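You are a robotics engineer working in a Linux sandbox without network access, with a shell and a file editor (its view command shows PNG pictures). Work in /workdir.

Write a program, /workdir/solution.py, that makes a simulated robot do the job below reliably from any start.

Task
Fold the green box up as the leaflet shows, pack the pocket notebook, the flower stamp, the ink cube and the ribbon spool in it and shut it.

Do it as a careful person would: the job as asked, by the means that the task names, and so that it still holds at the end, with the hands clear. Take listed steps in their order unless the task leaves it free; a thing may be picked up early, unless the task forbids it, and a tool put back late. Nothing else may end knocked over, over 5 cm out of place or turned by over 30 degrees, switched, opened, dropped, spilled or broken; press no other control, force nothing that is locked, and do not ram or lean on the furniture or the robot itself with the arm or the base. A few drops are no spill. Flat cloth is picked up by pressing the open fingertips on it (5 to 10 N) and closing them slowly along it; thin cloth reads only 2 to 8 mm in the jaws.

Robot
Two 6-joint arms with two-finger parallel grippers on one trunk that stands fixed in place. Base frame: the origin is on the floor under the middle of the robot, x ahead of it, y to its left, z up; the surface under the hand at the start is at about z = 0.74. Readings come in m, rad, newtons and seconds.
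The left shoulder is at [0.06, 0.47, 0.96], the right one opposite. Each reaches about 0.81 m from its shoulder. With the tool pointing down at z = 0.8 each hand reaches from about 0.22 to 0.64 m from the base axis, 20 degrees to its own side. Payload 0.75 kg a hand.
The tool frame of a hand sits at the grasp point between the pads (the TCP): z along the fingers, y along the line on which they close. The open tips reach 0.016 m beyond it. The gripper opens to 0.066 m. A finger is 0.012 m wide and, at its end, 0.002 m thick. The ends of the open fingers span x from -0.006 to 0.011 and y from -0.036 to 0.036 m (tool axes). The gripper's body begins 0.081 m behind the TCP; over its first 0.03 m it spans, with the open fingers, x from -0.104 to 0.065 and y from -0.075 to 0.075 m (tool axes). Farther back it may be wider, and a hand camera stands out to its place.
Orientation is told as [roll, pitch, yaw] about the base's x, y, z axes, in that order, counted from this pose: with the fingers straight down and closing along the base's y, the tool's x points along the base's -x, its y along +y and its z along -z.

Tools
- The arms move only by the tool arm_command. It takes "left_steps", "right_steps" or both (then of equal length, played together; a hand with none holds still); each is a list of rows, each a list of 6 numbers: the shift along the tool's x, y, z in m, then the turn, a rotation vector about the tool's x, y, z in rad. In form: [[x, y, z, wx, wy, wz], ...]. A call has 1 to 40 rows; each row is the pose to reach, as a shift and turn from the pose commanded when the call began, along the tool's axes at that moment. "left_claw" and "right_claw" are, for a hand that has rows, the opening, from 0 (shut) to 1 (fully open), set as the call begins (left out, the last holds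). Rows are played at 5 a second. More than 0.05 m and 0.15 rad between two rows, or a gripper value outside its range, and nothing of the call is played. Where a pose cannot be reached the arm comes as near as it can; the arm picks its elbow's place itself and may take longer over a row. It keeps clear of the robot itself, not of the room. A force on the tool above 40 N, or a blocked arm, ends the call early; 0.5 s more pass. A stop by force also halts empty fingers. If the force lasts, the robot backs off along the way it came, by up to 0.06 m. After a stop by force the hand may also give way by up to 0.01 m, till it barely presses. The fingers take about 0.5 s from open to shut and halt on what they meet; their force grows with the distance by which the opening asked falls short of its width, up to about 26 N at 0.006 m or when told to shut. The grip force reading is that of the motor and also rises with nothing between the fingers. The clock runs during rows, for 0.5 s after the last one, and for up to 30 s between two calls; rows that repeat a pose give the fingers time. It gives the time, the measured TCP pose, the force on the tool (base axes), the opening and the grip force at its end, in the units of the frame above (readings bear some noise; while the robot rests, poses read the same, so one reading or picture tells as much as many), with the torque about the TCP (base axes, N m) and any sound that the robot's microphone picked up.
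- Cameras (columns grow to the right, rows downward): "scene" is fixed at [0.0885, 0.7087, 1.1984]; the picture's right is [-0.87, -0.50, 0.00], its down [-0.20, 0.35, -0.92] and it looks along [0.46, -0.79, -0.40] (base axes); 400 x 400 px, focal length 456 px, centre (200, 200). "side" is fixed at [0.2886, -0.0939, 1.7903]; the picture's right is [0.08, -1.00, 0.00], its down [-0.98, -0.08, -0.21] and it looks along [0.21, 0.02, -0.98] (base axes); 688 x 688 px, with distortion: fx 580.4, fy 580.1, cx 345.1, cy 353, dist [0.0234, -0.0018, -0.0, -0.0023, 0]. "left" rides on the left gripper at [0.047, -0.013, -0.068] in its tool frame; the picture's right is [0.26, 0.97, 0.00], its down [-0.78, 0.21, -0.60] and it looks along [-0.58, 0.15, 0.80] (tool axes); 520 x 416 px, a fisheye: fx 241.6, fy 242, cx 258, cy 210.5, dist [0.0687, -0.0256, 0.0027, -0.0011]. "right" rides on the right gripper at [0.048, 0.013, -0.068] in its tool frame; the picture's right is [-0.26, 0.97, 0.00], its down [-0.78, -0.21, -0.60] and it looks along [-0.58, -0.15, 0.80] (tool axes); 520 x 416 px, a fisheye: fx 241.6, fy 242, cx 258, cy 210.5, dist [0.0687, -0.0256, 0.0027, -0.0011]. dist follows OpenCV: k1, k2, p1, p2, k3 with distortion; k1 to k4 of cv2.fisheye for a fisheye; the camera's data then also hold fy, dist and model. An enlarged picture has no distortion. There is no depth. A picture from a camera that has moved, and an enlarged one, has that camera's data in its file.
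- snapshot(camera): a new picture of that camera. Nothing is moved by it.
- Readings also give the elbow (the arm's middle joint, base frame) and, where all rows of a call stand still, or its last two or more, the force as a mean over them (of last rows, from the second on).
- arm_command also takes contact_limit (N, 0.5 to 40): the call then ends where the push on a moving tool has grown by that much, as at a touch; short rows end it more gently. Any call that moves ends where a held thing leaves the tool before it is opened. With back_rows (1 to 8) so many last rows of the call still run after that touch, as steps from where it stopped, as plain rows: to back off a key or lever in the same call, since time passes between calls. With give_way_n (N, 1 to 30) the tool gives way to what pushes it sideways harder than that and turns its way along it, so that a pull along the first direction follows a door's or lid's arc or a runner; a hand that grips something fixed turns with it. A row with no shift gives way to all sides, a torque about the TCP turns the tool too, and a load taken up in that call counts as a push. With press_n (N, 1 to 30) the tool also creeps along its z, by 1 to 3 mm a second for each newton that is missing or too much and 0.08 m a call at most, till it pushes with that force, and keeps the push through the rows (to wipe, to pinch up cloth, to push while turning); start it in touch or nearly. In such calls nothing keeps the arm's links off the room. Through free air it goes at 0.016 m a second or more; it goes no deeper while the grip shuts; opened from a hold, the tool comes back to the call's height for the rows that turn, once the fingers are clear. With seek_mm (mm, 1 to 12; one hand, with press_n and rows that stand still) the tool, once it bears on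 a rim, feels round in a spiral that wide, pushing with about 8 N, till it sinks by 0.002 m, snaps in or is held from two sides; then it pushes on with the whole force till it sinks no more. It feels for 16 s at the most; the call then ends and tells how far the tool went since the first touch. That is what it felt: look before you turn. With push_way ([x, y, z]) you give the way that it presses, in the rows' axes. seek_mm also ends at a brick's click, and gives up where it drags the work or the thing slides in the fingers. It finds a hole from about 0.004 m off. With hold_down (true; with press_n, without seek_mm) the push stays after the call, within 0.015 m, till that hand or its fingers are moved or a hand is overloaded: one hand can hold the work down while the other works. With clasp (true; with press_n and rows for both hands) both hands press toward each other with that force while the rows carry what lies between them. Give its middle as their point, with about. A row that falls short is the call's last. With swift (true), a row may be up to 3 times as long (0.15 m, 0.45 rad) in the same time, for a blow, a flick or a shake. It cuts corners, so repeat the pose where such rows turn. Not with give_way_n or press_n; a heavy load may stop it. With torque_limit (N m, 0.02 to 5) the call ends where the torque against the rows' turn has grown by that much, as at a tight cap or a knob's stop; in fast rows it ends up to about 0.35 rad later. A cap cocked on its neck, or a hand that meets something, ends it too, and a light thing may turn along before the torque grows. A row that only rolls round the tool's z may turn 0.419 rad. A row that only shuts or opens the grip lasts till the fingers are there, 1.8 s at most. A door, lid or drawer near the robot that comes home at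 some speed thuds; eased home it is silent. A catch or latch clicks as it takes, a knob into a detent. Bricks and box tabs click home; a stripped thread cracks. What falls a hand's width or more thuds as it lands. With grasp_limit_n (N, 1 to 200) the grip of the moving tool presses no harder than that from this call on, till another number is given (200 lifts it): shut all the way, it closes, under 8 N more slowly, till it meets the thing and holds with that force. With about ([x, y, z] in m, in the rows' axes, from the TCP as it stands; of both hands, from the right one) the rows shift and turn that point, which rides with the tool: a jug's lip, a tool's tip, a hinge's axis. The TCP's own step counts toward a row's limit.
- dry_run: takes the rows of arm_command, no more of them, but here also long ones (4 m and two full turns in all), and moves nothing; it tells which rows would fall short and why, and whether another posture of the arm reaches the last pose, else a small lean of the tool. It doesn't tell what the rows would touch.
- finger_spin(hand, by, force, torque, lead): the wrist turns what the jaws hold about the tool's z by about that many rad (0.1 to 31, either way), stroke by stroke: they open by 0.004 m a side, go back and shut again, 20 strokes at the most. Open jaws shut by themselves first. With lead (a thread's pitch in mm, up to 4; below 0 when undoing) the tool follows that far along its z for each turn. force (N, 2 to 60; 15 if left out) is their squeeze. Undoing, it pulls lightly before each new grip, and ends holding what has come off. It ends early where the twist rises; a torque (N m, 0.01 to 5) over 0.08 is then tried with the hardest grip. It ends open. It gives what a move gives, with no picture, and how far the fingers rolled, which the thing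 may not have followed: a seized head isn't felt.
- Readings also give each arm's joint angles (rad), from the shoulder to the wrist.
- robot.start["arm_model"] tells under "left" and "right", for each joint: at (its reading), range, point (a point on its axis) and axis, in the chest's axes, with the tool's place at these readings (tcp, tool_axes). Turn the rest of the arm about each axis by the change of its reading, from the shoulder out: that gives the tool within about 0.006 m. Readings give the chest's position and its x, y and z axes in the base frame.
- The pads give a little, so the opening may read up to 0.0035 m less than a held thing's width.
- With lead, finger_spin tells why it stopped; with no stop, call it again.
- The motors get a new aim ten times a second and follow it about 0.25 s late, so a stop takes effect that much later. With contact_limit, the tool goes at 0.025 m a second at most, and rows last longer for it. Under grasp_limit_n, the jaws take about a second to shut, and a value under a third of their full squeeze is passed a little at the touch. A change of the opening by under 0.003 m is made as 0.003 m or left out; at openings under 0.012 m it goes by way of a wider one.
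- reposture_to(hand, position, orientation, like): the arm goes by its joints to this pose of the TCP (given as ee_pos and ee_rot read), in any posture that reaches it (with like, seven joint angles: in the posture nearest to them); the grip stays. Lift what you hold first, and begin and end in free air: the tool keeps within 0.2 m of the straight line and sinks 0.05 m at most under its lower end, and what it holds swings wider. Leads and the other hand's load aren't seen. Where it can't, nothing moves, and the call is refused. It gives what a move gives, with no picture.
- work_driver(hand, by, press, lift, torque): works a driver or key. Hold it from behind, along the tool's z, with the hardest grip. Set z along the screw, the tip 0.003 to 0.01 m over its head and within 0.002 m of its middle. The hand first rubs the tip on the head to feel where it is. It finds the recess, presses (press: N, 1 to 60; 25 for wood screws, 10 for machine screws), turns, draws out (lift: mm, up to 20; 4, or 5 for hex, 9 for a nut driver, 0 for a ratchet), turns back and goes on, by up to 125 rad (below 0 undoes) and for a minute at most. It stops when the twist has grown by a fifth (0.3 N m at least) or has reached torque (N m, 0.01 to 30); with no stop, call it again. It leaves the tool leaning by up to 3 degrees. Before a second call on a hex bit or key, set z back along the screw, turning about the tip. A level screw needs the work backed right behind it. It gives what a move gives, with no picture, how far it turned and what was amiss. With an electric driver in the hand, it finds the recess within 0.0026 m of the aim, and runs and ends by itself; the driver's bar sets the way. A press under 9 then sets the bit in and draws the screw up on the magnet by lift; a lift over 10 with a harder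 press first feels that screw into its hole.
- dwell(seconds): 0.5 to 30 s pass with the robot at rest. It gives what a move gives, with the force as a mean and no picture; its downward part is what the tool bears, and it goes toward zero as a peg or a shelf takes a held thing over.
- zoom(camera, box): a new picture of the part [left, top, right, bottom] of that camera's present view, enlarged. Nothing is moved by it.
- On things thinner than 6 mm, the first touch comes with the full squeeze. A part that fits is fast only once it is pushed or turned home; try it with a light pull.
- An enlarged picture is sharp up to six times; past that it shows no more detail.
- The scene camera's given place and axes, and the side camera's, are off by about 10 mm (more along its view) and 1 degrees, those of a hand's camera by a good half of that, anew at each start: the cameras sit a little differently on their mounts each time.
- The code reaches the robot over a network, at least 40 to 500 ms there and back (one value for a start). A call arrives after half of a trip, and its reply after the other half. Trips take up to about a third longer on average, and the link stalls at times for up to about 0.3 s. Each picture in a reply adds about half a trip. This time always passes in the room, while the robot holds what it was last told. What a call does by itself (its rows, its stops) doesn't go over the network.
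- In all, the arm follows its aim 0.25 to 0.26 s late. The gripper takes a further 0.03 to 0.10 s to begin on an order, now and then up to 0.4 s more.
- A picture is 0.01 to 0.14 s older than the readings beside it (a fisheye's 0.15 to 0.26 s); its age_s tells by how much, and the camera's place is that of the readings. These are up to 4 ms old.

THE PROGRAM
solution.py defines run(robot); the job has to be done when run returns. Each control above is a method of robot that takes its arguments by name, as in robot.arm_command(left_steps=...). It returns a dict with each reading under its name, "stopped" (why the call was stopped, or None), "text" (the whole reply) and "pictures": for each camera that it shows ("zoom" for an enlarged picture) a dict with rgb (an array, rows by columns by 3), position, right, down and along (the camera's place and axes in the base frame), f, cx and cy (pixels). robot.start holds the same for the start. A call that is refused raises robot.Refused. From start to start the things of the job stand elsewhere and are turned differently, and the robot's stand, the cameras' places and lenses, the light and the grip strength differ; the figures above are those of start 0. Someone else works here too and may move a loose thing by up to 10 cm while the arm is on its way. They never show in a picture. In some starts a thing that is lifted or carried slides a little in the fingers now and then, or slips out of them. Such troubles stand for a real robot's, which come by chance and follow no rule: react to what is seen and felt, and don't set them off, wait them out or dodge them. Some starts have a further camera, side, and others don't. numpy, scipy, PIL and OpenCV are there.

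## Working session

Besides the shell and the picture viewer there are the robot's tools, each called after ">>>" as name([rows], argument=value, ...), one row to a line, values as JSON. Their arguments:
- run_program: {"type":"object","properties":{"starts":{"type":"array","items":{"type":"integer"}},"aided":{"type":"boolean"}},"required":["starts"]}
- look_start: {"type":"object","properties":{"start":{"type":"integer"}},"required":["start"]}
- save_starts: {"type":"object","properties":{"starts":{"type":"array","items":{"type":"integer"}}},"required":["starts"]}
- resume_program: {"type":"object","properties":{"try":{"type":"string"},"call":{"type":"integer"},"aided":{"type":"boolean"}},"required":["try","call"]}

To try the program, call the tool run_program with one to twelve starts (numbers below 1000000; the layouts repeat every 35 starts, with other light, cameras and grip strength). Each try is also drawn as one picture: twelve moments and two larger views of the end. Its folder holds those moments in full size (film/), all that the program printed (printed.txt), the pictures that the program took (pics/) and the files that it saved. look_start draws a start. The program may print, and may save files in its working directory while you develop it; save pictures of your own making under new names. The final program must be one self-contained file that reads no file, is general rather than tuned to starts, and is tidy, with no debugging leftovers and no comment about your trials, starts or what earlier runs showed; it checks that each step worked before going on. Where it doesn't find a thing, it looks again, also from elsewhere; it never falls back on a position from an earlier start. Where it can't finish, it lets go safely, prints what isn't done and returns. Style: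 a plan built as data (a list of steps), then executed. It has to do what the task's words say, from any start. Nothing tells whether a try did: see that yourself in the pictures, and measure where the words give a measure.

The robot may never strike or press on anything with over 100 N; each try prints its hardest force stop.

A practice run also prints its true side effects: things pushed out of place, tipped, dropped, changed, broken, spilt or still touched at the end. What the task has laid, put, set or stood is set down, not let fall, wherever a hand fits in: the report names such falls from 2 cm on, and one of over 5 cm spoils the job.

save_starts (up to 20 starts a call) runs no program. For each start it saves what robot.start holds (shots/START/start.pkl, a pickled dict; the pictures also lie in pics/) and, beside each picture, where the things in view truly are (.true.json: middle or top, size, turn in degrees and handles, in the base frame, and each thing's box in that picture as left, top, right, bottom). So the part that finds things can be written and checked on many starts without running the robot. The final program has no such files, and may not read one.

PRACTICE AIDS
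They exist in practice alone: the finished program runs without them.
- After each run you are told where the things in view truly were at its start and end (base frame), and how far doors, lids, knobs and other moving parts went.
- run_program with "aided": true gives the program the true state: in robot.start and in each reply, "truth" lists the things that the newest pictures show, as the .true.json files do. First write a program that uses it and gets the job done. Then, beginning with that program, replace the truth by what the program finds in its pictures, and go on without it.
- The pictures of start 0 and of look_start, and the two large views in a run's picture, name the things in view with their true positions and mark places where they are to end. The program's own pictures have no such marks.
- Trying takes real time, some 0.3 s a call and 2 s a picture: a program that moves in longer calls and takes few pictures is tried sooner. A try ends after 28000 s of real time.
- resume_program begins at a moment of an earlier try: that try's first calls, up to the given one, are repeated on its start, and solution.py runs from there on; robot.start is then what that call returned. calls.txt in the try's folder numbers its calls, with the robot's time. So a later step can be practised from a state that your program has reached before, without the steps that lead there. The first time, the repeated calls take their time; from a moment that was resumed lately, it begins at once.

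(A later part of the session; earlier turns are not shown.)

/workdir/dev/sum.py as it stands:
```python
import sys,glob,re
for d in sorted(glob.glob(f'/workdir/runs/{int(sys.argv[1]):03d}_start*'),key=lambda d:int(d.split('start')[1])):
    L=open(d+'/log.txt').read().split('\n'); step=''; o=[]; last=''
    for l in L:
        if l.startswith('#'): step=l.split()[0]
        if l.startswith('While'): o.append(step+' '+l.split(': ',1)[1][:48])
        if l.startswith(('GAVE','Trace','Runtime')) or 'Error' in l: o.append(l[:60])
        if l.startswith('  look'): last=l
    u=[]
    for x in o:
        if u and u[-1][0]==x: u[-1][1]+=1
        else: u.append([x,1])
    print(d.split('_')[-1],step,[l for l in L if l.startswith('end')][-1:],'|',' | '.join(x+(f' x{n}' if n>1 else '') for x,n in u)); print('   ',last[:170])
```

>>> run_program(starts=[1,2,3,5,8,10,14,17,23,28,32,34], aided=true)

```text
start 1: the program ran to its end; ended at 862 s after 377 calls; force stops 0; side effects: kit box flap is still touched; kit box right side is still touched; picture: runs/106_start1/film.png
truly, at the start (base frame, m): green box middle [0.408, -0.031, 0.741], turned 31.0 degrees; pocket notebook middle [0.575, 0.264, 0.748], turned 57.0 degrees; green box inside top [0.407, -0.029, 0.743], turned 31.0 degrees; flower stamp middle [0.51, 0.414, 0.75], turned 90.0 degrees; ink cube middle [0.26, -0.429, 0.75], turned -89.0 degrees; ribbon spool middle [0.278, -0.313, 0.749], turned -107.0 degrees; green box lid middle [0.303, 0.146, 0.741], turned to -0.0 degrees (shut 90.0, open 0.0); green box back wall middle [0.354, 0.06, 0.741], turned to -0.0 degrees (shut 90.0, open 0.0); green box right lid wing middle [0.388, 0.199, 0.741], turned to 0.0 degrees (shut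 90.0, open 0.0); green box left side middle [0.313, -0.087, 0.741], turned to 0.0 degrees (shut 90.0, open 0.0); green box left lid wing middle [0.216, 0.098, 0.741], turned to 0.0 degrees (shut 90.0, open 0.0); green box left front ear middle [0.368, -0.179, 0.741], turned to -0.0 degrees (shut 90.0, open 0.0); green box lid flap middle [0.255, 0.228, 0.741], turned to 0.0 degrees (shut 90.0, open 0.0); green box right back ear middle [0.449, 0.115, 0.741], turned to 0.0 degrees (shut 90.0, open 0.0); green box left back ear middle [0.26, 0.003, 0.741], turned to 0.0 degrees (shut 90.0, open 0.0); green box front wall middle [0.461, -0.121, 0.741], turned to -0.0 degrees (shut 90.0, open 0.0)
truly, at the end (base frame, m): green box middle [0.346, -0.647, 1.046], turned 89.0 degrees; pocket notebook middle [0.575, 0.264, 0.748], turned 57.0 degrees; green box inside top [0.344, -0.648, 1.047], turned 89.0 degrees; flower stamp middle [0.51, 0.414, 0.75], turned 90.0 degrees; ink cube middle [0.364, -0.401, 0.75], turned 11.0 degrees; ribbon spool middle [0.278, -0.313, 0.749], turned -107.0 degrees; green box right side middle [0.339, -0.583, 1.117], turned to 74.4 degrees (shut 90.0, open 0.0); green box right front ear middle [0.44, -0.604, 1.146], turned to -0.8 degrees (shut 90.0, open 0.0); green box front wall middle [0.445, -0.669, 1.075], turned to 0.0 degrees (shut 90.0, open 0.0); green box right back ear middle [0.241, -0.562, 1.088], turned to -1.2 degrees (shut 90.0, open 0.0); green box wall top middle [0.47, -0.674, 1.083], turned to -0.1 degrees (shut 90.0, open 0.0); green box inner wall middle [0.495, -0.679, 1.09], turned to 0.0 degrees (shut 90.0, open 0.0); green box back wall middle [0.257, -0.62, 1.008], turned to -37.5 degrees (shut 90.0, open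 0.0); green box left side middle [0.337, -0.73, 1.016], turned to 92.1 degrees (shut 90.0, open 0.0); green box right lid wing middle [0.217, -0.483, 0.987], turned to -1.1 degrees (shut 90.0, open 0.0); green box left front ear middle [0.433, -0.765, 1.035], turned to -34.2 degrees (shut 90.0, open 0.0)
truly, parts that move: green box lid turns from 90 (shut) to 0 (open) degrees: -0 at the start, -0.2 to 4.1 on the way, 1.6 at the end; green box back wall turns from 90 (shut) to 0 (open) degrees: -0 at the start, -37.5 to 4.2 on the way, -37.5 at the end; green box right lid wing turns from 90 (shut) to 0 (open) degrees: 0 at the start, -1.5 to 0.5 on the way, -1.1 at the end; green box left side turns from 90 (shut) to 0 (open) degrees: 0 at the start, 0 to 158.7 on the way, 92.1 at the end; green box left lid wing turns from 90 (shut) to 0 (open) degrees: 0 at the start, 0 to 0.7 on the way, 0.7 at the end; green box left front ear turns from 90 (shut) to 0 (open) degrees: -0 at the start, -71.4 to 0.1 on the way, -34.2 at the end; green box lid flap turns from 90 (shut) to 0 (open) degrees: 0 at the start, -0.1 to 0.2 on the way, 0 at the end; green box right back ear turns from 90 (shut) to 0 (open) degrees: 0 at the start, -13.4 to 0.4 on the way, -1.2 at the end

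start 2: the program ran to its end; ended at 2858 s after 1230 calls; force stops 1, the hardest at 40 N; side effects: none; picture: runs/106_start2/film.png
truly, at the start (base frame, m): green box middle [0.414, -0.011, 0.741], turned -153.0 degrees; pocket notebook middle [0.523, 0.348, 0.748], turned -67.0 degrees; green box inside top [0.415, -0.013, 0.743], turned -153.0 degrees; flower stamp middle [0.306, 0.419, 0.75], turned 101.0 degrees; ink cube middle [0.567, -0.36, 0.75], turned -135.0 degrees; ribbon spool middle [0.344, -0.246, 0.749], turned 75.0 degrees; green box inner wall middle [0.342, 0.13, 0.741], turned to 0.0 degrees (shut 90.0, open 0.0); green box wall top middle [0.354, 0.106, 0.741], turned to -0.0 degrees (shut 90.0, open 0.0); green box front wall middle [0.366, 0.082, 0.741], turned to -0.0 degrees (shut 90.0, open 0.0); green box right front ear middle [0.267, 0.034, 0.741], turned to -0.0 degrees (shut 90.0, open 0.0); green box left front ear middle [0.463, 0.134, 0.741], turned to -0.0 degrees (shut 90.0, open 0.0); green box right back ear middle [0.364, -0.155, 0.741], turned to 0.0 degrees (shut 90.0, open 0.0); green box right side middle [0.316, -0.061, 0.741], turned to 0.0 degrees (shut 90.0, open 0.0); green box back wall middle [0.462, -0.105, 0.741], turned to -0.0 degrees (shut 90.0, open 0.0); green box right lid wing middle [0.42, -0.242, 0.741], turned to 0.0 degrees (shut 90.0, open 0.0); green box left side middle [0.512, 0.039, 0.741], turned to 0.0 degrees (shut 90.0, open 0.0)
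truly, at the end (base frame, m): green box middle [0.41, -0.037, 0.741], turned -179.0 degrees; pocket notebook middle [0.411, -0.074, 0.751], turned -89.0 degrees; green box inside top [0.41, -0.038, 0.743], turned -179.0 degrees; flower stamp middle [0.36, -0.012, 0.753], turned 1.0 degrees; ink cube middle [0.461, -0.011, 0.753], turned -179.0 degrees; ribbon spool middle [0.411, -0.011, 0.752], turned 35.0 degrees
truly, parts that move: green box inner wall turns from 90 (shut) to 0 (open) degrees: 0 at the start, 0 to 129.2 on the way, 101.7 at the end; green box wall top turns from 90 (shut) to 0 (open) degrees: -0 at the start, -0.2 to 89.6 on the way, 77.2 at the end; green box front wall turns from 90 (shut) to 0 (open) degrees: -0 at the start, -0.2 to 90.6 on the way, 89.6 at the end; green box right front ear turns from 90 (shut) to 0 (open) degrees: -0 at the start, -73.8 to 143.9 on the way, 89.6 at the end; green box left front ear turns from 90 (shut) to 0 (open) degrees: -0 at the start, -77.1 to 144.7 on the way, 89.6 at the end; green box right back ear turns from 90 (shut) to 0 (open) degrees: 0 at the start, -73.8 to 149 on the way, 89.4 at the end; green box right side turns from 90 (shut) to 0 (open) degrees: 0 at the start, 0 to 159.3 on the way, 89.7 at the end; green box back wall turns from 90 (shut) to 0 (open) degrees: -0 at the start, -1.4 to 90.5 on the way, 87.4 at the end

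start 3: the program ran to its end; ended at 2655 s after 1185 calls; force stops 2, the hardest at 40 N; side effects: none; picture: runs/106_start3/film.png
truly, at the start (base frame, m): green box middle [0.462, -0.072, 0.741], turned 12.0 degrees; pocket notebook middle [0.426, 0.448, 0.748], turned 172.0 degrees; green box inside top [0.462, -0.07, 0.743], turned 12.0 degrees; flower stamp middle [0.415, 0.306, 0.75], turned 11.0 degrees; ink cube middle [0.36, -0.3, 0.75], turned -139.0 degrees; ribbon spool middle [0.518, -0.426, 0.749], turned -167.0 degrees; green box left front ear middle [0.376, -0.199, 0.741], turned to -0.0 degrees (shut 90.0, open 0.0); green box lid flap middle [0.402, 0.223, 0.741], turned to 0.0 degrees (shut 90.0, open 0.0); green box left side middle [0.354, -0.094, 0.741], turned to 0.0 degrees (shut 90.0, open 0.0); green box lid middle [0.421, 0.13, 0.741], turned to 0.0 degrees (shut 90.0, open 0.0); green box front wall middle [0.483, -0.175, 0.741], turned to -0.0 degrees (shut 90.0, open 0.0); green box left lid wing middle [0.322, 0.112, 0.741], turned to 0.0 degrees (shut 90.0, open 0.0); green box wall top middle [0.488, -0.201, 0.741], turned to -0.0 degrees (shut 90.0, open 0.0); green box inner wall middle [0.494, -0.227, 0.741], turned to 0.0 degrees (shut 90.0, open 0.0); green box right lid wing middle [0.518, 0.153, 0.741], turned to 0.0 degrees (shut 90.0, open 0.0); green box back wall middle [0.441, 0.032, 0.741], turned to -0.0 degrees (shut 90.0, open 0.0)
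truly, at the end (base frame, m): green box middle [0.409, -0.028, 0.741], turned -1.0 degrees; pocket notebook middle [0.408, 0.011, 0.751], turned 88.0 degrees; flower stamp middle [0.36, -0.051, 0.753], turned -93.0 degrees; ink cube middle [0.459, -0.054, 0.753], turned -92.0 degrees; ribbon spool middle [0.409, -0.053, 0.752], turned -161.0 degrees
truly, parts that move: green box left front ear turns from 90 (shut) to 0 (open) degrees: -0 at the start, -72.7 to 144.8 on the way, 89.6 at the end; green box lid flap turns from 90 (shut) to 0 (open) degrees: 0 at the start, -0.1 to 140.2 on the way, 84.9 at the end; green box left side turns from 90 (shut) to 0 (open) degrees: 0 at the start, 0 to 159 on the way, 89.7 at the end; green box lid turns from 90 (shut) to 0 (open) degrees: 0 at the start, -2.4 to 95 on the way, 94.8 at the end; green box front wall turns from 90 (shut) to 0 (open) degrees: -0 at the start, -0.2 to 90.6 on the way, 89.5 at the end; green box left lid wing turns from 90 (shut) to 0 (open) degrees: 0 at the start, 0 to 156 on the way, 92.6 at the end; green box wall top turns from 90 (shut) to 0 (open) degrees: -0 at the start, -0.1 to 89.7 on the way, 78.5 at the end; green box inner wall turns from 90 (shut) to 0 (open) degrees: 0 at the start, 0 to 126.8 on the way, 100.5 at the end

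start 5: the program ran to its end; ended at 2701 s after 1227 calls; force stops 1, the hardest at 40 N; side effects: none; picture: runs/106_start5/film.png
truly, at the start (base frame, m): green box middle [0.38, -0.008, 0.741], turned 0.0 degrees; pocket notebook middle [0.552, 0.345, 0.748], turned 19.0 degrees; green box inside top [0.38, -0.006, 0.743], turned 0.0 degrees; flower stamp middle [0.398, 0.36, 0.75], turned -117.0 degrees; ink cube middle [0.56, -0.299, 0.75], turned -78.0 degrees; ribbon spool middle [0.672, -0.304, 0.749], turned 83.0 degrees; green box front wall middle [0.38, -0.113, 0.741], turned to -0.0 degrees (shut 90.0, open 0.0); green box wall top middle [0.38, -0.14, 0.741], turned to -0.0 degrees (shut 90.0, open 0.0); green box left front ear middle [0.27, -0.116, 0.741], turned to -0.0 degrees (shut 90.0, open 0.0); green box inner wall middle [0.381, -0.167, 0.741], turned to 0.0 degrees (shut 90.0, open 0.0); green box lid middle [0.378, 0.197, 0.741], turned to 0.0 degrees (shut 90.0, open 0.0); green box left side middle [0.269, -0.009, 0.741], turned to 0.0 degrees (shut 90.0, open 0.0); green box left lid wing middle [0.278, 0.2, 0.741], turned to 0.0 degrees (shut 90.0, open 0.0); green box back wall middle [0.379, 0.097, 0.741], turned to -0.0 degrees (shut 90.0, open 0.0); green box lid flap middle [0.378, 0.293, 0.741], turned to 0.0 degrees (shut 90.0, open 0.0); green box right front ear middle [0.49, -0.115, 0.741], turned to -0.0 degrees (shut 90.0, open 0.0)
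truly, at the end (base frame, m): green box middle [0.402, -0.024, 0.741], turned -1.0 degrees; pocket notebook middle [0.403, 0.013, 0.751], turned -91.0 degrees; green box inside top [0.402, -0.022, 0.743], turned -1.0 degrees; flower stamp middle [0.351, -0.047, 0.753], turned 179.0 degrees; ink cube middle [0.45, -0.049, 0.753], turned -91.0 degrees; ribbon spool middle [0.403, -0.05, 0.752], turned 126.0 degrees
truly, parts that move: green box front wall turns from 90 (shut) to 0 (open) degrees: -0 at the start, -0.2 to 90.7 on the way, 89.7 at the end; green box wall top turns from 90 (shut) to 0 (open) degrees: -0 at the start, -0.2 to 89.8 on the way, 74 at the end; green box left front ear turns from 90 (shut) to 0 (open) degrees: -0 at the start, -69.3 to 146.3 on the way, 89.6 at the end; green box inner wall turns from 90 (shut) to 0 (open) degrees: 0 at the start, 0 to 130.7 on the way, 104.8 at the end; green box lid turns from 90 (shut) to 0 (open) degrees: 0 at the start, -0.4 to 94.9 on the way, 94.7 at the end; green box left side turns from 90 (shut) to 0 (open) degrees: 0 at the start, 0 to 158 on the way, 89.7 at the end; green box left lid wing turns from 90 (shut) to 0 (open) degrees: 0 at the start, 0 to 156.7 on the way, 93.1 at the end; green box back wall turns from 90 (shut) to 0 (open) degrees: -0 at the start, -1.3 to 90.5 on the way, 87.5 at the end

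start 8: the program ran to its end; ended at 3020 s after 1329 calls; force stops 4, the hardest at 40 N; side effects: none; picture: runs/106_start8/film.png
truly, at the start (base frame, m): green box middle [0.386, -0.045, 0.741], turned 20.0 degrees; pocket notebook middle [0.438, 0.3, 0.748], turned -119.0 degrees; green box inside top [0.386, -0.043, 0.743], turned 20.0 degrees; flower stamp middle [0.521, 0.425, 0.75], turned -165.0 degrees; ink cube middle [0.503, -0.246, 0.75], turned 58.0 degrees; ribbon spool middle [0.41, -0.453, 0.749], turned 160.0 degrees; green box inner wall middle [0.442, -0.193, 0.741], turned to 0.0 degrees (shut 90.0, open 0.0); green box lid middle [0.315, 0.148, 0.741], turned to 0.0 degrees (shut 90.0, open 0.0); green box wall top middle [0.433, -0.169, 0.741], turned to -0.0 degrees (shut 90.0, open 0.0); green box front wall middle [0.423, -0.143, 0.741], turned to -0.0 degrees (shut 90.0, open 0.0); green box back wall middle [0.35, 0.054, 0.741], turned to -0.0 degrees (shut 90.0, open 0.0); green box right lid wing middle [0.407, 0.185, 0.741], turned to 0.0 degrees (shut 90.0, open 0.0); green box left front ear middle [0.321, -0.184, 0.741], turned to -0.0 degrees (shut 90.0, open 0.0); green box left lid wing middle [0.22, 0.116, 0.741], turned to 0.0 degrees (shut 90.0, open 0.0); green box lid flap middle [0.281, 0.237, 0.741], turned to 0.0 degrees (shut 90.0, open 0.0); green box right back ear middle [0.453, 0.092, 0.741], turned to 0.0 degrees (shut 90.0, open 0.0)
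truly, at the end (base frame, m): green box middle [0.418, -0.019, 0.741], turned -1.0 degrees; pocket notebook middle [0.418, 0.019, 0.751], turned 90.0 degrees; green box inside top [0.418, -0.017, 0.743], turned -1.0 degrees; flower stamp middle [0.367, -0.042, 0.753], turned 179.0 degrees; ribbon spool middle [0.42, -0.047, 0.752], turned 165.0 degrees
truly, parts that move: green box inner wall turns from 90 (shut) to 0 (open) degrees: 0 at the start, 0 to 132.1 on the way, 105 at the end; green box lid turns from 90 (shut) to 0 (open) degrees: 0 at the start, -2 to 95 on the way, 94.8 at the end; green box wall top turns from 90 (shut) to 0 (open) degrees: -0 at the start, -0.3 to 88.2 on the way, 73.8 at the end; green box front wall turns from 90 (shut) to 0 (open) degrees: -0 at the start, -0.3 to 90.6 on the way, 89.7 at the end; green box back wall turns from 90 (shut) to 0 (open) degrees: -0 at the start, -1.8 to 90.5 on the way, 87.5 at the end; green box right lid wing turns from 90 (shut) to 0 (open) degrees: 0 at the start, 0 to 158.6 on the way, 89.4 at the end; green box left front ear turns from 90 (shut) to 0 (open) degrees: -0 at the start, -71.3 to 144.4 on the way, 89.6 at the end; green box left lid wing turns from 90 (shut) to 0 (open) degrees: 0 at the start, 0 to 156.8 on the way, 93 at the end

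start 10: the program ran to its end; ended at 2663 s after 1210 calls; force stops 1, the hardest at 43 N; side effects: none; picture: runs/106_start10/film.png
truly, at the start (base frame, m): green box middle [0.456, 0.056, 0.741], turned 170.0 degrees; pocket notebook middle [0.279, 0.148, 0.748], turned -95.0 degrees; green box inside top [0.456, 0.055, 0.743], turned 170.0 degrees; flower stamp middle [0.452, 0.357, 0.75], turned -49.0 degrees; ink cube middle [0.598, -0.301, 0.75], turned 87.0 degrees; ribbon spool middle [0.29, -0.305, 0.749], turned 136.0 degrees; green box right front ear middle [0.367, 0.182, 0.741], turned to -0.0 degrees (shut 90.0, open 0.0); green box wall top middle [0.48, 0.186, 0.741], turned to -0.0 degrees (shut 90.0, open 0.0); green box inner wall middle [0.485, 0.212, 0.741], turned to 0.0 degrees (shut 90.0, open 0.0); green box front wall middle [0.475, 0.16, 0.741], turned to -0.0 degrees (shut 90.0, open 0.0); green box right side middle [0.348, 0.076, 0.741], turned to 0.0 degrees (shut 90.0, open 0.0); green box right lid wing middle [0.32, -0.131, 0.741], turned to 0.0 degrees (shut 90.0, open 0.0); green box left front ear middle [0.584, 0.142, 0.741], turned to -0.0 degrees (shut 90.0, open 0.0); green box right back ear middle [0.329, -0.027, 0.741], turned to 0.0 degrees (shut 90.0, open 0.0); green box left side middle [0.564, 0.036, 0.741], turned to 0.0 degrees (shut 90.0, open 0.0); green box lid middle [0.419, -0.146, 0.741], turned to 0.0 degrees (shut 90.0, open 0.0)
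truly, at the end (base frame, m): green box middle [0.409, 0.026, 0.741], turned -179.0 degrees; pocket notebook middle [0.409, -0.01, 0.751], turned -88.0 degrees; green box inside top [0.409, 0.024, 0.743], turned -179.0 degrees; flower stamp middle [0.452, 0.357, 0.75], turned -49.0 degrees; ink cube middle [0.598, -0.301, 0.75], turned 87.0 degrees; ribbon spool middle [0.41, 0.052, 0.752], turned 132.0 degrees; green box lid flap middle [0.412, -0.206, 0.877], turned to 84.4 degrees (shut 90.0, open 0.0)
truly, parts that move: green box right front ear turns from 90 (shut) to 0 (open) degrees: -0 at the start, -73.1 to 143.9 on the way, 87.5 at the end; green box wall top turns from 90 (shut) to 0 (open) degrees: -0 at the start, -0.2 to 80.1 on the way, 41.2 at the end; green box inner wall turns from 90 (shut) to 0 (open) degrees: 0 at the start, 0 to 126.8 on the way, 73.4 at the end; green box front wall turns from 90 (shut) to 0 (open) degrees: -0 at the start, -0.2 to 90.6 on the way, 51.9 at the end; green box right side turns from 90 (shut) to 0 (open) degrees: 0 at the start, 0 to 159.4 on the way, 90.2 at the end; green box right lid wing turns from 90 (shut) to 0 (open) degrees: 0 at the start, 0 to 159.1 on the way, 92 at the end; green box left front ear turns from 90 (shut) to 0 (open) degrees: -0 at the start, -28 to 144.3 on the way, 85.5 at the end; green box right back ear turns from 90 (shut) to 0 (open) degrees: 0 at the start, -73 to 149.3 on the way, 86.2 at the end

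start 14: the program ran to its end; ended at 1486 s after 630 calls; force stops 1, the hardest at 40 N; side effects: none; picture: runs/106_start14/film.png
truly, at the start (base frame, m): green box middle [0.312, -0.069, 0.741], turned -174.0 degrees; pocket notebook middle [0.444, 0.236, 0.748], turned -159.0 degrees; green box inside top [0.312, -0.071, 0.743], turned -174.0 degrees; flower stamp middle [0.572, 0.359, 0.75], turned 143.0 degrees; ink cube middle [0.454, -0.394, 0.75], turned 53.0 degrees; ribbon spool middle [0.358, -0.458, 0.749], turned 135.0 degrees; green box left lid wing middle [0.433, -0.266, 0.741], turned to 0.0 degrees (shut 90.0, open 0.0); green box wall top middle [0.298, 0.062, 0.741], turned to -0.0 degrees (shut 90.0, open 0.0); green box inner wall middle [0.295, 0.089, 0.741], turned to 0.0 degrees (shut 90.0, open 0.0); green box front wall middle [0.301, 0.036, 0.741], turned to -0.0 degrees (shut 90.0, open 0.0); green box left front ear middle [0.41, 0.049, 0.741], turned to -0.0 degrees (shut 90.0, open 0.0); green box lid flap middle [0.343, -0.368, 0.741], turned to 0.0 degrees (shut 90.0, open 0.0); green box lid middle [0.333, -0.273, 0.741], turned to 0.0 degrees (shut 90.0, open 0.0); green box left side middle [0.421, -0.058, 0.741], turned to 0.0 degrees (shut 90.0, open 0.0); green box right front ear middle [0.191, 0.026, 0.741], turned to -0.0 degrees (shut 90.0, open 0.0); green box left back ear middle [0.432, -0.162, 0.741], turned to 0.0 degrees (shut 90.0, open 0.0)
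truly, at the end (base frame, m): green box middle [0.373, -0.347, 0.754], turned -21.0 degrees; pocket notebook middle [0.39, 0.499, 0.748], turned -91.0 degrees; green box inside top [0.374, -0.345, 0.756], turned -21.0 degrees; flower stamp middle [0.572, 0.359, 0.75], turned 143.0 degrees; ink cube middle [0.454, -0.394, 0.75], turned 53.0 degrees; ribbon spool middle [0.358, -0.458, 0.749], turned 135.0 degrees; green box wall top middle [0.342, -0.418, 0.803], turned to 85.1 degrees (shut 90.0, open 0.0); green box right front ear middle [0.397, -0.439, 0.785], turned to 89.6 degrees (shut 90.0, open 0.0); green box front wall middle [0.342, -0.422, 0.78], turned to 89.4 degrees (shut 90.0, open 0.0); green box inner wall middle [0.345, -0.415, 0.78], turned to 94.0 degrees (shut 90.0, open 0.0); green box right side middle [0.452, -0.376, 0.786], turned to 89.2 degrees (shut 90.0, open 0.0); green box left front ear middle [0.29, -0.399, 0.775], turned to 89.6 degrees (shut 90.0, open 0.0); green box right back ear middle [0.456, -0.292, 0.781], turned to 84.9 degrees (shut 90.0, open 0.0); green box left side middle [0.29, -0.315, 0.77], turned to 89.2 degrees (shut 90.0, open 0.0)
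truly, parts that move: green box left lid wing turns from 90 (shut) to 0 (open) degrees: 0 at the start, 0 to 1.3 on the way, 1.3 at the end; green box wall top turns from 90 (shut) to 0 (open) degrees: -0 at the start, -0.1 to 89.7 on the way, 85.1 at the end; green box inner wall turns from 90 (shut) to 0 (open) degrees: 0 at the start, 0 to 131.6 on the way, 94 at the end; green box front wall turns from 90 (shut) to 0 (open) degrees: -0 at the start, -0.2 to 90.6 on the way, 89.4 at the end; green box left front ear turns from 90 (shut) to 0 (open) degrees: -0 at the start, -73 to 144.7 on the way, 89.6 at the end; green box lid flap turns from 90 (shut) to 0 (open) degrees: 0 at the start, 0 to 0.8 on the way, 0.8 at the end; green box lid turns from 90 (shut) to 0 (open) degrees: 0 at the start, -0.2 to 0.6 on the way, 0.6 at the end; green box left side turns from 90 (shut) to 0 (open) degrees: 0 at the start, 0 to 159.1 on the way, 89.2 at the end

start 17: the program ran to its end; ended at 2354 s after 1189 calls; force stops 1, the hardest at 40 N; side effects: none; picture: runs/106_start17/film.png
truly, at the start (base frame, m): green box middle [0.366, 0.009, 0.741], turned -156.0 degrees; pocket notebook middle [0.381, 0.294, 0.748], turned 117.0 degrees; green box inside top [0.367, 0.007, 0.743], turned -156.0 degrees; flower stamp middle [0.279, 0.305, 0.75], turned 172.0 degrees; ink cube middle [0.563, -0.361, 0.75], turned -69.0 degrees; ribbon spool middle [0.325, -0.445, 0.749], turned 32.0 degrees; green box right back ear middle [0.308, -0.132, 0.741], turned to 0.0 degrees (shut 90.0, open 0.0); green box right lid wing middle [0.359, -0.222, 0.741], turned to 0.0 degrees (shut 90.0, open 0.0); green box back wall middle [0.409, -0.087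, 0.741], turned to -0.0 degrees (shut 90.0, open 0.0); green box wall top middle [0.313, 0.13, 0.741], turned to -0.0 degrees (shut 90.0, open 0.0); green box front wall middle [0.324, 0.105, 0.741], turned to -0.0 degrees (shut 90.0, open 0.0); green box inner wall middle [0.302, 0.154, 0.741], turned to 0.0 degrees (shut 90.0, open 0.0); green box right side middle [0.266, -0.036, 0.741], turned to 0.0 degrees (shut 90.0, open 0.0); green box lid middle [0.45, -0.179, 0.741], turned to 0.0 degrees (shut 90.0, open 0.0); green box left front ear middle [0.423, 0.152, 0.741], turned to -0.0 degrees (shut 90.0, open 0.0); green box right front ear middle [0.222, 0.062, 0.741], turned to -0.0 degrees (shut 90.0, open 0.0)
truly, at the end (base frame, m): green box middle [0.412, -0.041, 0.741], turned -180.0 degrees; pocket notebook middle [0.41, -0.078, 0.751], turned 90.0 degrees; green box inside top [0.412, -0.043, 0.743], turned -180.0 degrees; flower stamp middle [0.362, -0.015, 0.753], turned 90.0 degrees; ink cube middle [0.465, -0.016, 0.753], turned 0.0 degrees; ribbon spool middle [0.413, -0.012, 0.752], turned 48.0 degrees
truly, parts that move: green box right back ear turns from 90 (shut) to 0 (open) degrees: 0 at the start, -76.6 to 148.5 on the way, 89.4 at the end; green box right lid wing turns from 90 (shut) to 0 (open) degrees: 0 at the start, 0 to 161.2 on the way, 95.6 at the end; green box back wall turns from 90 (shut) to 0 (open) degrees: -0 at the start, -1.3 to 90.5 on the way, 87.5 at the end; green box wall top turns from 90 (shut) to 0 (open) degrees: -0 at the start, -0.1 to 97.6 on the way, 85.9 at the end; green box front wall turns from 90 (shut) to 0 (open) degrees: -0 at the start, -0.2 to 90.5 on the way, 89.4 at the end; green box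 inner wall turns from 90 (shut) to 0 (open) degrees: 0 at the start, 0 to 106.7 on the way, 93.2 at the end; green box right side turns from 90 (shut) to 0 (open) degrees: 0 at the start, 0 to 160.2 on the way, 89.7 at the end; green box lid turns from 90 (shut) to 0 (open) degrees: 0 at the start, -1.7 to 95 on the way, 94.8 at the end

start 23: the program ran to its end; ended at 1537 s after 678 calls; force stops 2, the hardest at 40 N; side effects: none; picture: runs/106_start23/film.png
truly, at the start (base frame, m): green box middle [0.46, 0.202, 0.741], turned 166.0 degrees; pocket notebook middle [0.336, 0.552, 0.748], turned -100.0 degrees; green box inside top [0.46, 0.201, 0.743], turned 166.0 degrees; flower stamp middle [0.264, 0.331, 0.75], turned 171.0 degrees; ink cube middle [0.341, -0.353, 0.75], turned 53.0 degrees; ribbon spool middle [0.343, -0.23, 0.749], turned 56.0 degrees; green box lid flap middle [0.388, -0.09, 0.741], turned to 0.0 degrees (shut 90.0, open 0.0); green box lid middle [0.411, 0.003, 0.741], turned to 0.0 degrees (shut 90.0, open 0.0); green box right lid wing middle [0.313, 0.024, 0.741], turned to 0.0 degrees (shut 90.0, open 0.0); green box left lid wing middle [0.508, -0.024, 0.741], turned to 0.0 degrees (shut 90.0, open 0.0); green box back wall middle [0.435, 0.1, 0.741], turned to -0.0 degrees (shut 90.0, open 0.0); green box right back ear middle [0.328, 0.127, 0.741], turned to 0.0 degrees (shut 90.0, open 0.0); green box right front ear middle [0.379, 0.333, 0.741], turned to -0.0 degrees (shut 90.0, open 0.0); green box right side middle [0.353, 0.229, 0.741], turned to 0.0 degrees (shut 90.0, open 0.0); green box front wall middle [0.485, 0.305, 0.741], turned to -0.0 degrees (shut 90.0, open 0.0); green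 box left back ear middle [0.542, 0.075, 0.741], turned to 0.0 degrees (shut 90.0, open 0.0)
truly, at the end (base frame, m): green box middle [0.378, -0.419, 0.761], turned 6.0 degrees; pocket notebook middle [0.336, 0.552, 0.748], turned -100.0 degrees; green box inside top [0.378, -0.417, 0.763], turned 6.0 degrees; flower stamp middle [0.264, 0.331, 0.75], turned 171.0 degrees; ink cube middle [0.345, -0.351, 0.75], turned 54.0 degrees; ribbon spool middle [0.378, -0.499, 0.749], turned -25.0 degrees; green box wall top middle [0.393, -0.496, 0.808], turned to 84.1 degrees (shut 90.0, open 0.0); green box left front ear middle [0.333, -0.503, 0.793], turned to 89.6 degrees (shut 90.0, open 0.0); green box front wall middle [0.39, -0.5, 0.785], turned to 89.4 degrees (shut 90.0, open 0.0); green box inner wall middle [0.389, -0.493, 0.786], turned to 95.0 degrees (shut 90.0, open 0.0); green box right front ear middle [0.446, -0.49, 0.777], turned to 89.6 degrees (shut 90.0, open 0.0); green box left side middle [0.296, -0.428, 0.796], turned to 89.6 degrees (shut 90.0, open 0.0); green box right side middle [0.466, -0.409, 0.773], turned to 89.6 degrees (shut 90.0, open 0.0); green box left back ear middle [0.313, -0.346, 0.793], turned to 86.2 degrees (shut 90.0, open 0.0); green box right back ear middle [0.432, -0.332, 0.777], turned to 84.5 degrees (shut 90.0, open 0.0); green box back wall middle [0.366, -0.314, 0.761], turned to -1.0 degrees (shut 90.0, open 0.0)
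truly, parts that move: green box lid flap turns from 90 (shut) to 0 (open) degrees: 0 at the start, 0 to 1.3 on the way, 1.3 at the end; green box lid turns from 90 (shut) to 0 (open) degrees: 0 at the start, -0.4 to 0.1 on the way, -0.4 at the end; green box right lid wing turns from 90 (shut) to 0 (open) degrees: 0 at the start, 0 to 0.5 on the way, 0.5 at the end; green box left lid wing turns from 90 (shut) to 0 (open) degrees: 0 at the start, 0 to 0.8 on the way, 0.6 at the end; green box back wall turns from 90 (shut) to 0 (open) degrees: -0 at the start, -1.4 to 0.6 on the way, -1 at the end; green box right back ear turns from 90 (shut) to 0 (open) degrees: 0 at the start, -74.1 to 148.4 on the way, 84.5 at the end; green box right front ear turns from 90 (shut) to 0 (open) degrees: -0 at the start, -74.1 to 144.7 on the way, 89.6 at the end; green box right side turns from 90 (shut) to 0 (open) degrees: 0 at the start, 0 to 159.3 on the way, 89.6 at the end

start 28: the program ran to its end; ended at 2544 s after 1231 calls; force stops 3, the hardest at 43 N; side effects: none; picture: runs/106_start28/film.png
truly, at the start (base frame, m): green box middle [0.443, -0.07, 0.741], turned -9.0 degrees; pocket notebook middle [0.247, 0.379, 0.748], turned -100.0 degrees; green box inside top [0.443, -0.069, 0.743], turned -9.0 degrees; flower stamp middle [0.226, 0.24, 0.75], turned -166.0 degrees; ink cube middle [0.23, -0.429, 0.75], turned 38.0 degrees; ribbon spool middle [0.316, -0.374, 0.749], turned 111.0 degrees; green box inner wall middle [0.417, -0.227, 0.741], turned to 0.0 degrees (shut 90.0, open 0.0); green box wall top middle [0.422, -0.201, 0.741], turned to -0.0 degrees (shut 90.0, open 0.0); green box left front ear middle [0.317,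 -0.159, 0.741], turned to -0.0 degrees (shut 90.0, open 0.0); green box front wall middle [0.426, -0.174, 0.741], turned to -0.0 degrees (shut 90.0, open 0.0); green box left back ear middle [0.351, 0.051, 0.741], turned to 0.0 degrees (shut 90.0, open 0.0); green box left side middle [0.334, -0.053, 0.741], turned to 0.0 degrees (shut 90.0, open 0.0); green box left lid wing middle [0.378, 0.151, 0.741], turned to 0.0 degrees (shut 90.0, open 0.0); green box right front ear middle [0.534, -0.194, 0.741], turned to -0.0 degrees (shut 90.0, open 0.0); green box back wall middle [0.46, 0.033, 0.741], turned to -0.0 degrees (shut 90.0, open 0.0); green box lid middle [0.476, 0.132, 0.741], turned to 0.0 degrees (shut 90.0, open 0.0)
truly, at the end (base frame, m): green box middle [0.411, -0.074, 0.741], turned 0.0 degrees; pocket notebook middle [0.41, -0.038, 0.751], turned 89.0 degrees; green box inside top [0.411, -0.073, 0.743], turned 0.0 degrees; flower stamp middle [0.36, -0.099, 0.753], turned -180.0 degrees; ink cube middle [0.46, -0.101, 0.753], turned -90.0 degrees
truly, parts that move: green box inner wall turns from 90 (shut) to 0 (open) degrees: 0 at the start, 0 to 124.8 on the way, 102.7 at the end; green box wall top turns from 90 (shut) to 0 (open) degrees: -0 at the start, -0.2 to 85.3 on the way, 76.1 at the end; green box left front ear turns from 90 (shut) to 0 (open) degrees: -0 at the start, -72.8 to 146.2 on the way, 89.6 at the end; green box front wall turns from 90 (shut) to 0 (open) degrees: -0 at the start, -0.3 to 90.6 on the way, 89.6 at the end; green box left back ear turns from 90 (shut) to 0 (open) degrees: 0 at the start, -72.7 to 150.6 on the way, 89.4 at the end; green box left side turns from 90 (shut) to 0 (open) degrees: 0 at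 the start, 0 to 159 on the way, 89.7 at the end; green box left lid wing turns from 90 (shut) to 0 (open) degrees: 0 at the start, 0 to 155 on the way, 92 at the end; green box right front ear turns from 90 (shut) to 0 (open) degrees: -0 at the start, -27.9 to 146.8 on the way, 89.6 at the end

start 32: the program ran to its end; ended at 3242 s after 1657 calls; force stops 5, the hardest at 40 N; side effects: none; picture: runs/106_start32/film.png
truly, at the start (base frame, m): green box middle [0.41, 0.154, 0.741], turned -11.0 degrees; pocket notebook middle [0.597, 0.552, 0.748], turned -105.0 degrees; green box inside top [0.411, 0.155, 0.743], turned -11.0 degrees; flower stamp middle [0.687, 0.296, 0.75], turned 118.0 degrees; ink cube middle [0.429, -0.323, 0.75], turned 155.0 degrees; ribbon spool middle [0.432, -0.14, 0.749], turned 78.0 degrees; green box left back ear middle [0.322, 0.277, 0.741], turned to 0.0 degrees (shut 90.0, open 0.0); green box left side middle [0.302, 0.174, 0.741], turned to 0.0 degrees (shut 90.0, open 0.0); green box back wall middle [0.43, 0.257, 0.741], turned to -0.0 degrees (shut 90.0, open 0.0); green box left lid wing middle [0.351, 0.377, 0.741], turned to 0.0 degrees (shut 90.0, open 0.0); green box lid middle [0.449, 0.355, 0.741], turned to 0.0 degrees (shut 90.0, open 0.0); green box left front ear middle [0.282, 0.069, 0.741], turned to -0.0 degrees (shut 90.0, open 0.0); green box front wall middle [0.391, 0.05, 0.741], turned to -0.0 degrees (shut 90.0, open 0.0); green box right back ear middle [0.538, 0.236, 0.741], turned to 0.0 degrees (shut 90.0, open 0.0); green box right side middle [0.518, 0.133, 0.741], turned to 0.0 degrees (shut 90.0, open 0.0); green box wall top middle [0.386, 0.024, 0.741],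 turned to -0.0 degrees (shut 90.0, open 0.0)
truly, at the end (base frame, m): green box middle [0.412, 0.004, 0.741], turned -1.0 degrees; pocket notebook middle [0.41, 0.043, 0.751], turned -90.0 degrees; green box inside top [0.412, 0.006, 0.743], turned -1.0 degrees; flower stamp middle [0.464, -0.022, 0.753], turned -178.0 degrees; ink cube middle [0.368, -0.017, 0.753], turned 178.0 degrees; ribbon spool middle [0.413, -0.024, 0.752], turned 8.0 degrees
truly, parts that move: green box left back ear turns from 90 (shut) to 0 (open) degrees: 0 at the start, -76.2 to 147.2 on the way, 87.6 at the end; green box left side turns from 90 (shut) to 0 (open) degrees: 0 at the start, 0 to 160.5 on the way, 90 at the end; green box back wall turns from 90 (shut) to 0 (open) degrees: -0 at the start, -1.3 to 90.6 on the way, 52.2 at the end; green box left lid wing turns from 90 (shut) to 0 (open) degrees: 0 at the start, 0 to 157 on the way, 92.4 at the end; green box lid turns from 90 (shut) to 0 (open) degrees: 0 at the start, -1.3 to 93.4 on the way, 56.9 at the end; green box left front ear turns from 90 (shut) to 0 (open) degrees: -0 at the start, -76.2 to 144.3 on the way, 89.6 at the end; green box front wall turns from 90 (shut) to 0 (open) degrees: -0 at the start, -0.2 to 90.6 on the way, 89.5 at the end; green box right back ear turns from 90 (shut) to 0 (open) degrees: 0 at the start, -72.4 to 150 on the way, 89 at the end

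start 34: the program ran to its end; ended at 705 s after 319 calls; force stops 1, the hardest at 40 N; side effects: none; picture: runs/106_start34/film.png
truly, at the start (base frame, m): green box middle [0.331, 0.099, 0.741], turned -138.0 degrees; pocket notebook middle [0.286, 0.367, 0.748], turned 100.0 degrees; green box inside top [0.332, 0.098, 0.743], turned -138.0 degrees; flower stamp middle [0.418, 0.325, 0.75], turned -40.0 degrees; ink cube middle [0.292, -0.333, 0.75], turned 120.0 degrees; ribbon spool middle [0.56, -0.212, 0.749], turned -139.0 degrees; green box right back ear middle [0.319, -0.052, 0.741], turned to 0.0 degrees (shut 90.0, open 0.0); green box right lid wing middle [0.396, -0.123, 0.741], turned to 0.0 degrees (shut 90.0, open 0.0); green box back wall middle [0.402, 0.021, 0.741], turned to -0.0 degrees (shut 90.0, open 0.0); green box lid middle [0.468, -0.054, 0.741], turned to 0.0 degrees (shut 90.0, open 0.0); green box right side middle [0.249, 0.025, 0.741], turned to 0.0 degrees (shut 90.0, open 0.0); green box left front ear middle [0.341, 0.252, 0.741], turned to -0.0 degrees (shut 90.0, open 0.0); green box left side middle [0.413, 0.173, 0.741], turned to 0.0 degrees (shut 90.0, open 0.0); leaflet middle [0.645, 0.175, 0.873], turned -76.0 degrees; green box lid flap middle [0.532, -0.125, 0.741], turned to 0.0 degrees (shut 90.0, open 0.0); green box left back ear middle [0.483, 0.095, 0.741], turned to 0.0 degrees (shut 90.0, open 0.0)
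truly, at the end (base frame, m): green box middle [0.534, 0.335, 0.869], turned 33.0 degrees; pocket notebook middle [0.286, 0.367, 0.748], turned 100.0 degrees; green box inside top [0.533, 0.337, 0.87], turned 33.0 degrees; flower stamp middle [0.418, 0.325, 0.75], turned -40.0 degrees; ink cube middle [0.292, -0.333, 0.75], turned 120.0 degrees; ribbon spool middle [0.374, -0.502, 0.749], turned -101.0 degrees; green box right lid wing middle [0.528, 0.562, 0.83], turned to 1.3 degrees (shut 90.0, open 0.0); green box right back ear middle [0.58, 0.479, 0.866], turned to 1.1 degrees (shut 90.0, open 0.0); green box lid middle [0.451, 0.508, 0.797], turned to 2.8 degrees (shut 90.0, open 0.0); green box back wall middle [0.493, 0.423, 0.829], turned to 3.0 degrees (shut 90.0, open 0.0); green box right side middle [0.62, 0.392, 0.906], turned to 3.1 degrees (shut 90.0, open 0.0); green box left back ear middle [0.408, 0.377, 0.815], turned to -7.1 degrees (shut 90.0, open 0.0); green box lid flap middle [0.41, 0.589, 0.768], turned to 1.4 degrees (shut 90.0, open 0.0); green box left lid wing middle [0.37, 0.459, 0.764], turned to 1.1 degrees (shut 90.0, open 0.0); green box left side middle [0.449, 0.291, 0.858], turned to 74.0 degrees (shut 90.0, open 0.0); green box right front ear middle [0.663, 0.302, 0.946], turned to -6.2 degrees (shut 90.0, open 0.0)
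truly, parts that move: green box right back ear turns from 90 (shut) to 0 (open) degrees: 0 at the start, 0 to 5.1 on the way, 1.1 at the end; green box right lid wing turns from 90 (shut) to 0 (open) degrees: 0 at the start, 0 to 1.8 on the way, 1.3 at the end; green box back wall turns from 90 (shut) to 0 (open) degrees: -0 at the start, -9.3 to 7.9 on the way, 3 at the end; green box lid turns from 90 (shut) to 0 (open) degrees: 0 at the start, -8.3 to 3.3 on the way, 2.8 at the end; green box right side turns from 90 (shut) to 0 (open) degrees: 0 at the start, 0 to 15.3 on the way, 3.1 at the end; green box left front ear turns from 90 (shut) to 0 (open) degrees: -0 at the start, -18.5 to -0 on the way, -6.9 at the end; green box left side turns from 90 (shut) to 0 (open) degrees: 0 at the start, 0 to 142.7 on the way, 74 at the end; green box lid flap turns from 90 (shut) to 0 (open) degrees: 0 at the start, -0.1 to 1.4 on the way, 1.4 at the end
```

```bash
cd /workdir; python3 dev/sum.py 106
```

```text
start1 #5 ['end [377 p98 862s real 1415 cpu 290]'] | #5 the box does not look as it should. x6 | GAVE UP fold the right side
      look 371 (405,-88,3.3) err(135.0,-95.4,-132.2) rs=94/78 rfe=-42/-1 lfe=-38/-34 rbe=-42/-1
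start2 #26 ['end [1230 p276 2858s real 2875 cpu 440]'] | #12 the arm stopped in row 8 (right hand): the force
      look 1224 (410,-36,-178.9) err(0.7,-0.7,-0.1) lbe=85/89 wt=80/77 bw=88/87 lid=93/93 lf=90/87
start3 #26 ['end [1185 p261 2655s real 2634 cpu 357]'] | #12 the arm stopped in row 8 (left hand): the force  | #12 the arm stopped in row 5 (left hand): the force 
      look 1179 (411,-21,-0.8) err(-0.6,-0.2,-0.2) rbe=87/89 wt=73/78 iw=98/100 bw=89/88 lid=98/95 rlw=97/94 lf=90/85
start5 #26 ['end [1227 p271 2701s real 2464 cpu 306]'] | #12 the arm stopped in row 8 (left hand): the force 
      look 1221 (408,-25,-1.2) err(0.0,-0.3,-0.4) wt=109/74 iw=66/105 bw=88/88 lid=93/95 lf=90/85
start8 #26 ['end [1329 p298 3020s real 2717 cpu 333]'] | #3 the arm stopped in row 2 (right hand): the force | #12 the arm stopped in row 9 (left hand): the force  | #12 the arm stopped in row 5 (left hand): the force  x2 | #25 the ink cube's place in the box is taken. x2
      look 1321 (413,-22,-1.1) err(0.5,-1.6,-0.1) wt=84/74 iw=93/105 bw=87/88 lid=104/95 lf=90/85
start10 #24 ['end [1210 p281 2663s real 3212 cpu 914]'] | #21 the arm stopped in row 2 (left hand): the force  | #24 no grip takes the flower stamp where it belongs. x5 | GAVE UP pack the flower stamp
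      look 1200 (413,21,-179.5) err(-0.1,-0.5,-0.1) lfe=52/86 wt=56/41 iw=58/73
start14 #12 ['end [630 p139 1486s real 2075 cpu 428]'] | #12 the arm stopped in row 8 (right hand): the force | #12 the box does not look as it should. x5 | GAVE UP lock the inner wall
      look 624 (402,71,-179.1) err(-113.6,404.5,-158.7) rs=87/89 fw=90 wt=76 iw=104
start17 #26 ['end [1189 p262 2354s real 2399 cpu 319]'] | #12 the arm stopped in row 8 (right hand): the force
      look 1183 (411,-42,-179.4) err(0.7,-0.5,0.2) lbe=86/89 wt=81/86 iw=102/93 bw=88/88 lid=91/95 lf=90/85
start23 #12 ['end [678 p148 1536s real 2058 cpu 368]'] | #5 the arm stopped in row 2 (left hand): the force  | #12 the arm stopped in row 8 (right hand): the force | #12 the box does not look as it should. x5 | GAVE UP lock the inner wall
      look 670 (428,71,-178.7) err(105.3,481.3,174.8) fw=90 wt=76 iw=104
start28 #26 ['end [1231 p282 2544s real 2578 cpu 368]'] | #10 the arm stopped in row 4 (right hand): the force | #12 the arm stopped in row 4 (left hand): the force  x2
      look 1225 (411,-75,-0.6) err(0.1,-0.2,-0.0) wt=111/76 iw=72/103 bw=88/87 lid=104/93 lf=90/86
start32 #26 ['end [1657 p369 3242s real 3199 cpu 557]'] | #12 the arm stopped in row 8 (left hand): the force  | #12 the arm stopped in row 4 (left hand): the force  | #26 the lid catches on a wall. | #26 the arm stopped in row 13 (left hand): the force x3 | GAVE UP shut the lid
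      look 1649 (410,3,-0.7) err(0.6,-0.5,0.3) wt=87/80 iw=86/99 bw=52/52 lid=57/57
start34 #3 ['end [319 p79 705s real 1174 cpu 251]'] | #3 the arm stopped in row 4 (left hand): the force  | #3 the box does not look as it should. x5 | GAVE UP fold the left side
      look 311 (371,51,-178.6) err(-274.1,-182.9,153.9) rs=-0/3 ls=94/74 rfe=0/-6 lfe=-1/-7 lbe=-0/-7 bw=0/3
```

```bash
cd /workdir; t(){ awk -v a=$2 -v b=$3 '$1>=a && $1<=b' runs/106_start$1/trace.txt | sed -e 's/<[a-z_]*:[0-9]*//' | cut -c1-135; }; grep -A8 "^#3" runs/106_start34/log.txt | cut -c1-150; n=$(grep TEXT runs/106_start34/log.txt | head -1 | awk '{print $2}'); grep -n "sweep" runs/106_start34/trace.txt | head -1; t 34 205 240
```

```text
#3 fold the left side [202 p56 373s real 555 cpu 71]
  way 202 l 0.90 al=-20,le=10,sp=225
  way 204 r 0.92 sp=(40, 55),le=20,sp=270,be=-30
  TEXT 229 stopped in row 4 (left hand): the force on the tool passed its limit at 40 N (the readings are from after the stop)
While trying to fold the left side: the arm stopped in row 4 (left hand): the force on the tool passed its limit at 40 N.
  look 247 (371,51,-178.6) err(-158.2,-54.6,134.6) rs=-0/3 ls=94/121 rfe=0/-8 lfe=-1/-7 lbe=-0/-7 bw=0/5
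While trying to fold the left side: the box does not look as it should.
  look 263 (371,51,-178.6) err(-274.1,-182.9,153.9) rs=-0/3 ls=94/74 rfe=0/-6 lfe=-1/-7 lbe=-0/-7 bw=0/3
While trying to fold the left side: the box does not look as it should.
147:216 404s sweep:197<lay_over:220 | l* [-135 -21 5] m[2 -1 -1] F[-1 1 3] w0 g24 | r [39 56 2] m[-1 1 0] F[-2 -4 16] w0 g25
205 390s travel:144 | r* [38 56 77] m[-2 1 0] F[5 10 1] w0 g25
206 391s anchor:262 | r [38 56 77] m[-2 1 0] F[-2 -4 0] w0 g24
210 393s hold_down:53 | r* [39 56 7] m[-1 1 -1] F[-1 -3 4] w0 g25
211 394s press:30 | r* [39 56 3] m[-1 1 0] F[2 4 7] w0 g24
212 396s press:31 | r* [39 56 2] m[-1 1 0] F[-1 0 11] w0 g24
213 397s press:32 | r* [39 56 2] m[-1 1 0] F[-3 -5 17] w0 g24
214 402s travel:144 | l* [-135 -18 63] m[2 2 -3] F[10 -9 1] w0 g24 | r [39 56 2] m[-1 1 0] F[-3 -5 16] w0 g24
215 403s anchor:262 | l [-134 -20 62] m[2 0 -4] F[1 0 -2] w0 g25 | r [39 56 2] m[-1 1 0] F[-2 -4 16] w0 g24
216 404s sweep:197 | l* [-135 -21 5] m[2 -1 -1] F[-1 1 3] w0 g24 | r [39 56 2] m[-1 1 0] F[-2 -4 16] w0 g25
217 405s settle:359 | l* [-137 -19 6] m[0 1 0] F[0 1 2] w0 g25 | r [39 56 2] m[-1 1 0] F[-3 -5 16] w0 g25
218 407s sweep:203 | l* [-92 -18 31] m[5 2 -6] F[-13 10 -6] w0 g25 | r [39 56 2] m[-1 1 0] F[-1 -4 17] w0 g24
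219 409s sweep:203 | l* [-75 -19 29] m[2 1 -7] F[-13 11 -4] w0 g25 | r [39 56 2] m[-1 1 0] F[-2 -3 16] w0 g24
220 410s sweep:203 | l* [-68 -22 26] m[-4 -2 -3] F[-11 9 1] w0 g25 | r [39 56 2] m[-1 1 0] F[-3 -3 17] w0 g24
221 412s sweep:203 | l* [-66 -21 22] m[-12 -1 5] F[-7 4 9] w0 g25 | r [39 56 2] m[-1 1 0] F[-2 -4 16] w0 g25
222 413s settle:359 | l* [-68 -21 18] m[-15 -1 1] F[-1 -5 12] w0 g24 | r [39 56 2] m[-1 1 0] F[-1 -3 16] w0 g24
223 414s settle:359 | l* [-68 -21 16] m[-15 -1 -1] F[-1 -4 13] w0 g25 | r [40 56 2] m[0 1 0] F[-2 -4 17] w0 g24
224 415s settle:359 | l* [-68 -21 16] m[-14 -1 -1] F[-6 2 15] w0 g25 | r [39 56 2] m[-1 1 0] F[-1 -3 16] w0 g24
225 416s settle:359 | l* [-68 -21 16] m[-14 -1 -1] F[-5 -1 13] w0 g25 | r [40 56 2] m[0 1 0] F[-1 -3 17] w0 g25
226 426s sweep:207 | l [-67 -21 16] m[-14 -1 -1] F[-6 -1 14] w0 g25 | r [40 57 2] m[0 2 0] F[-1 -2 17] w0 g24
227 429s sweep:208 | l* [-69 -26 25] m[2 -6 -8] F[8 -10 0] w0 g28 | r [42 55 3] m[2 0 1] F[1 2 19] w0 g24
228 430s let_up:35 | l* [-69 -26 25] m[1 -6 -8] F[7 -10 0] w0 g26 | r [42 55 3] m[2 0 1] F[2 1 20] w0 g24
229 432s let_up:36 | l* [-64 -33 44] m[6 -13 -49] F[2 -1 0] w0 g26 | r [44 52 8] m[4 -3 6] F[-1 -2 3] w0 g24
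230 433s let_go:162 | l* [-64 -33 44] m[0 0 0] F[1 -1 0] w0 g27 | r [44 52 9] m[0 -1 0] F[0 -1 2] w0 g24
231 435s let_go:162 | l* [-58 -38 76] m[3 -2 -13] F[-5 7 -12] w0 g27 | r [44 47 17] m[0 -5 9] F[3 5 10] w0 g24
232 436s anchor:262 | l [-58 -38 77] m[4 -3 -12] F[-1 2 -8] w0 g26 | r [44 46 17] m[1 -6 9] F[2 3 8] w0 g25
233 437s let_go:162 | l [-58 -39 77] m[3 -3 -12] F[-2 4 -7] w0 g27 | r* [44 46 18] m[0 -1 1] F[2 3 4] w0 g24
234 439s let_go:162 | l [-58 -38 78] m[3 -3 -11] F[-3 3 -4] w0 g27 | r* [58 57 54] m[0 2 -5] F[-6 -10 -5] w0 g24
235 440s anchor:262 | l [-59 -38 79] m[3 -3 -10] F[-5 6 -5] w0 g27 | r [59 57 54] m[1 2 -5] F[-2 -4 -3] w0 g25
236 445s travel:144 | r [59 56 55] m[0 1 -4] F[-2 -3 -4] w0 g24
237 446s anchor:262 | r [59 56 56] m[0 1 -4] F[-1 -4 -3] w0 g24
238 450s travel:144
239 451s anchor:262
240 455s travel:144 | l* [-5 -69 189] m[-2 -6 -1] F[0 0 5] w66 g0
```

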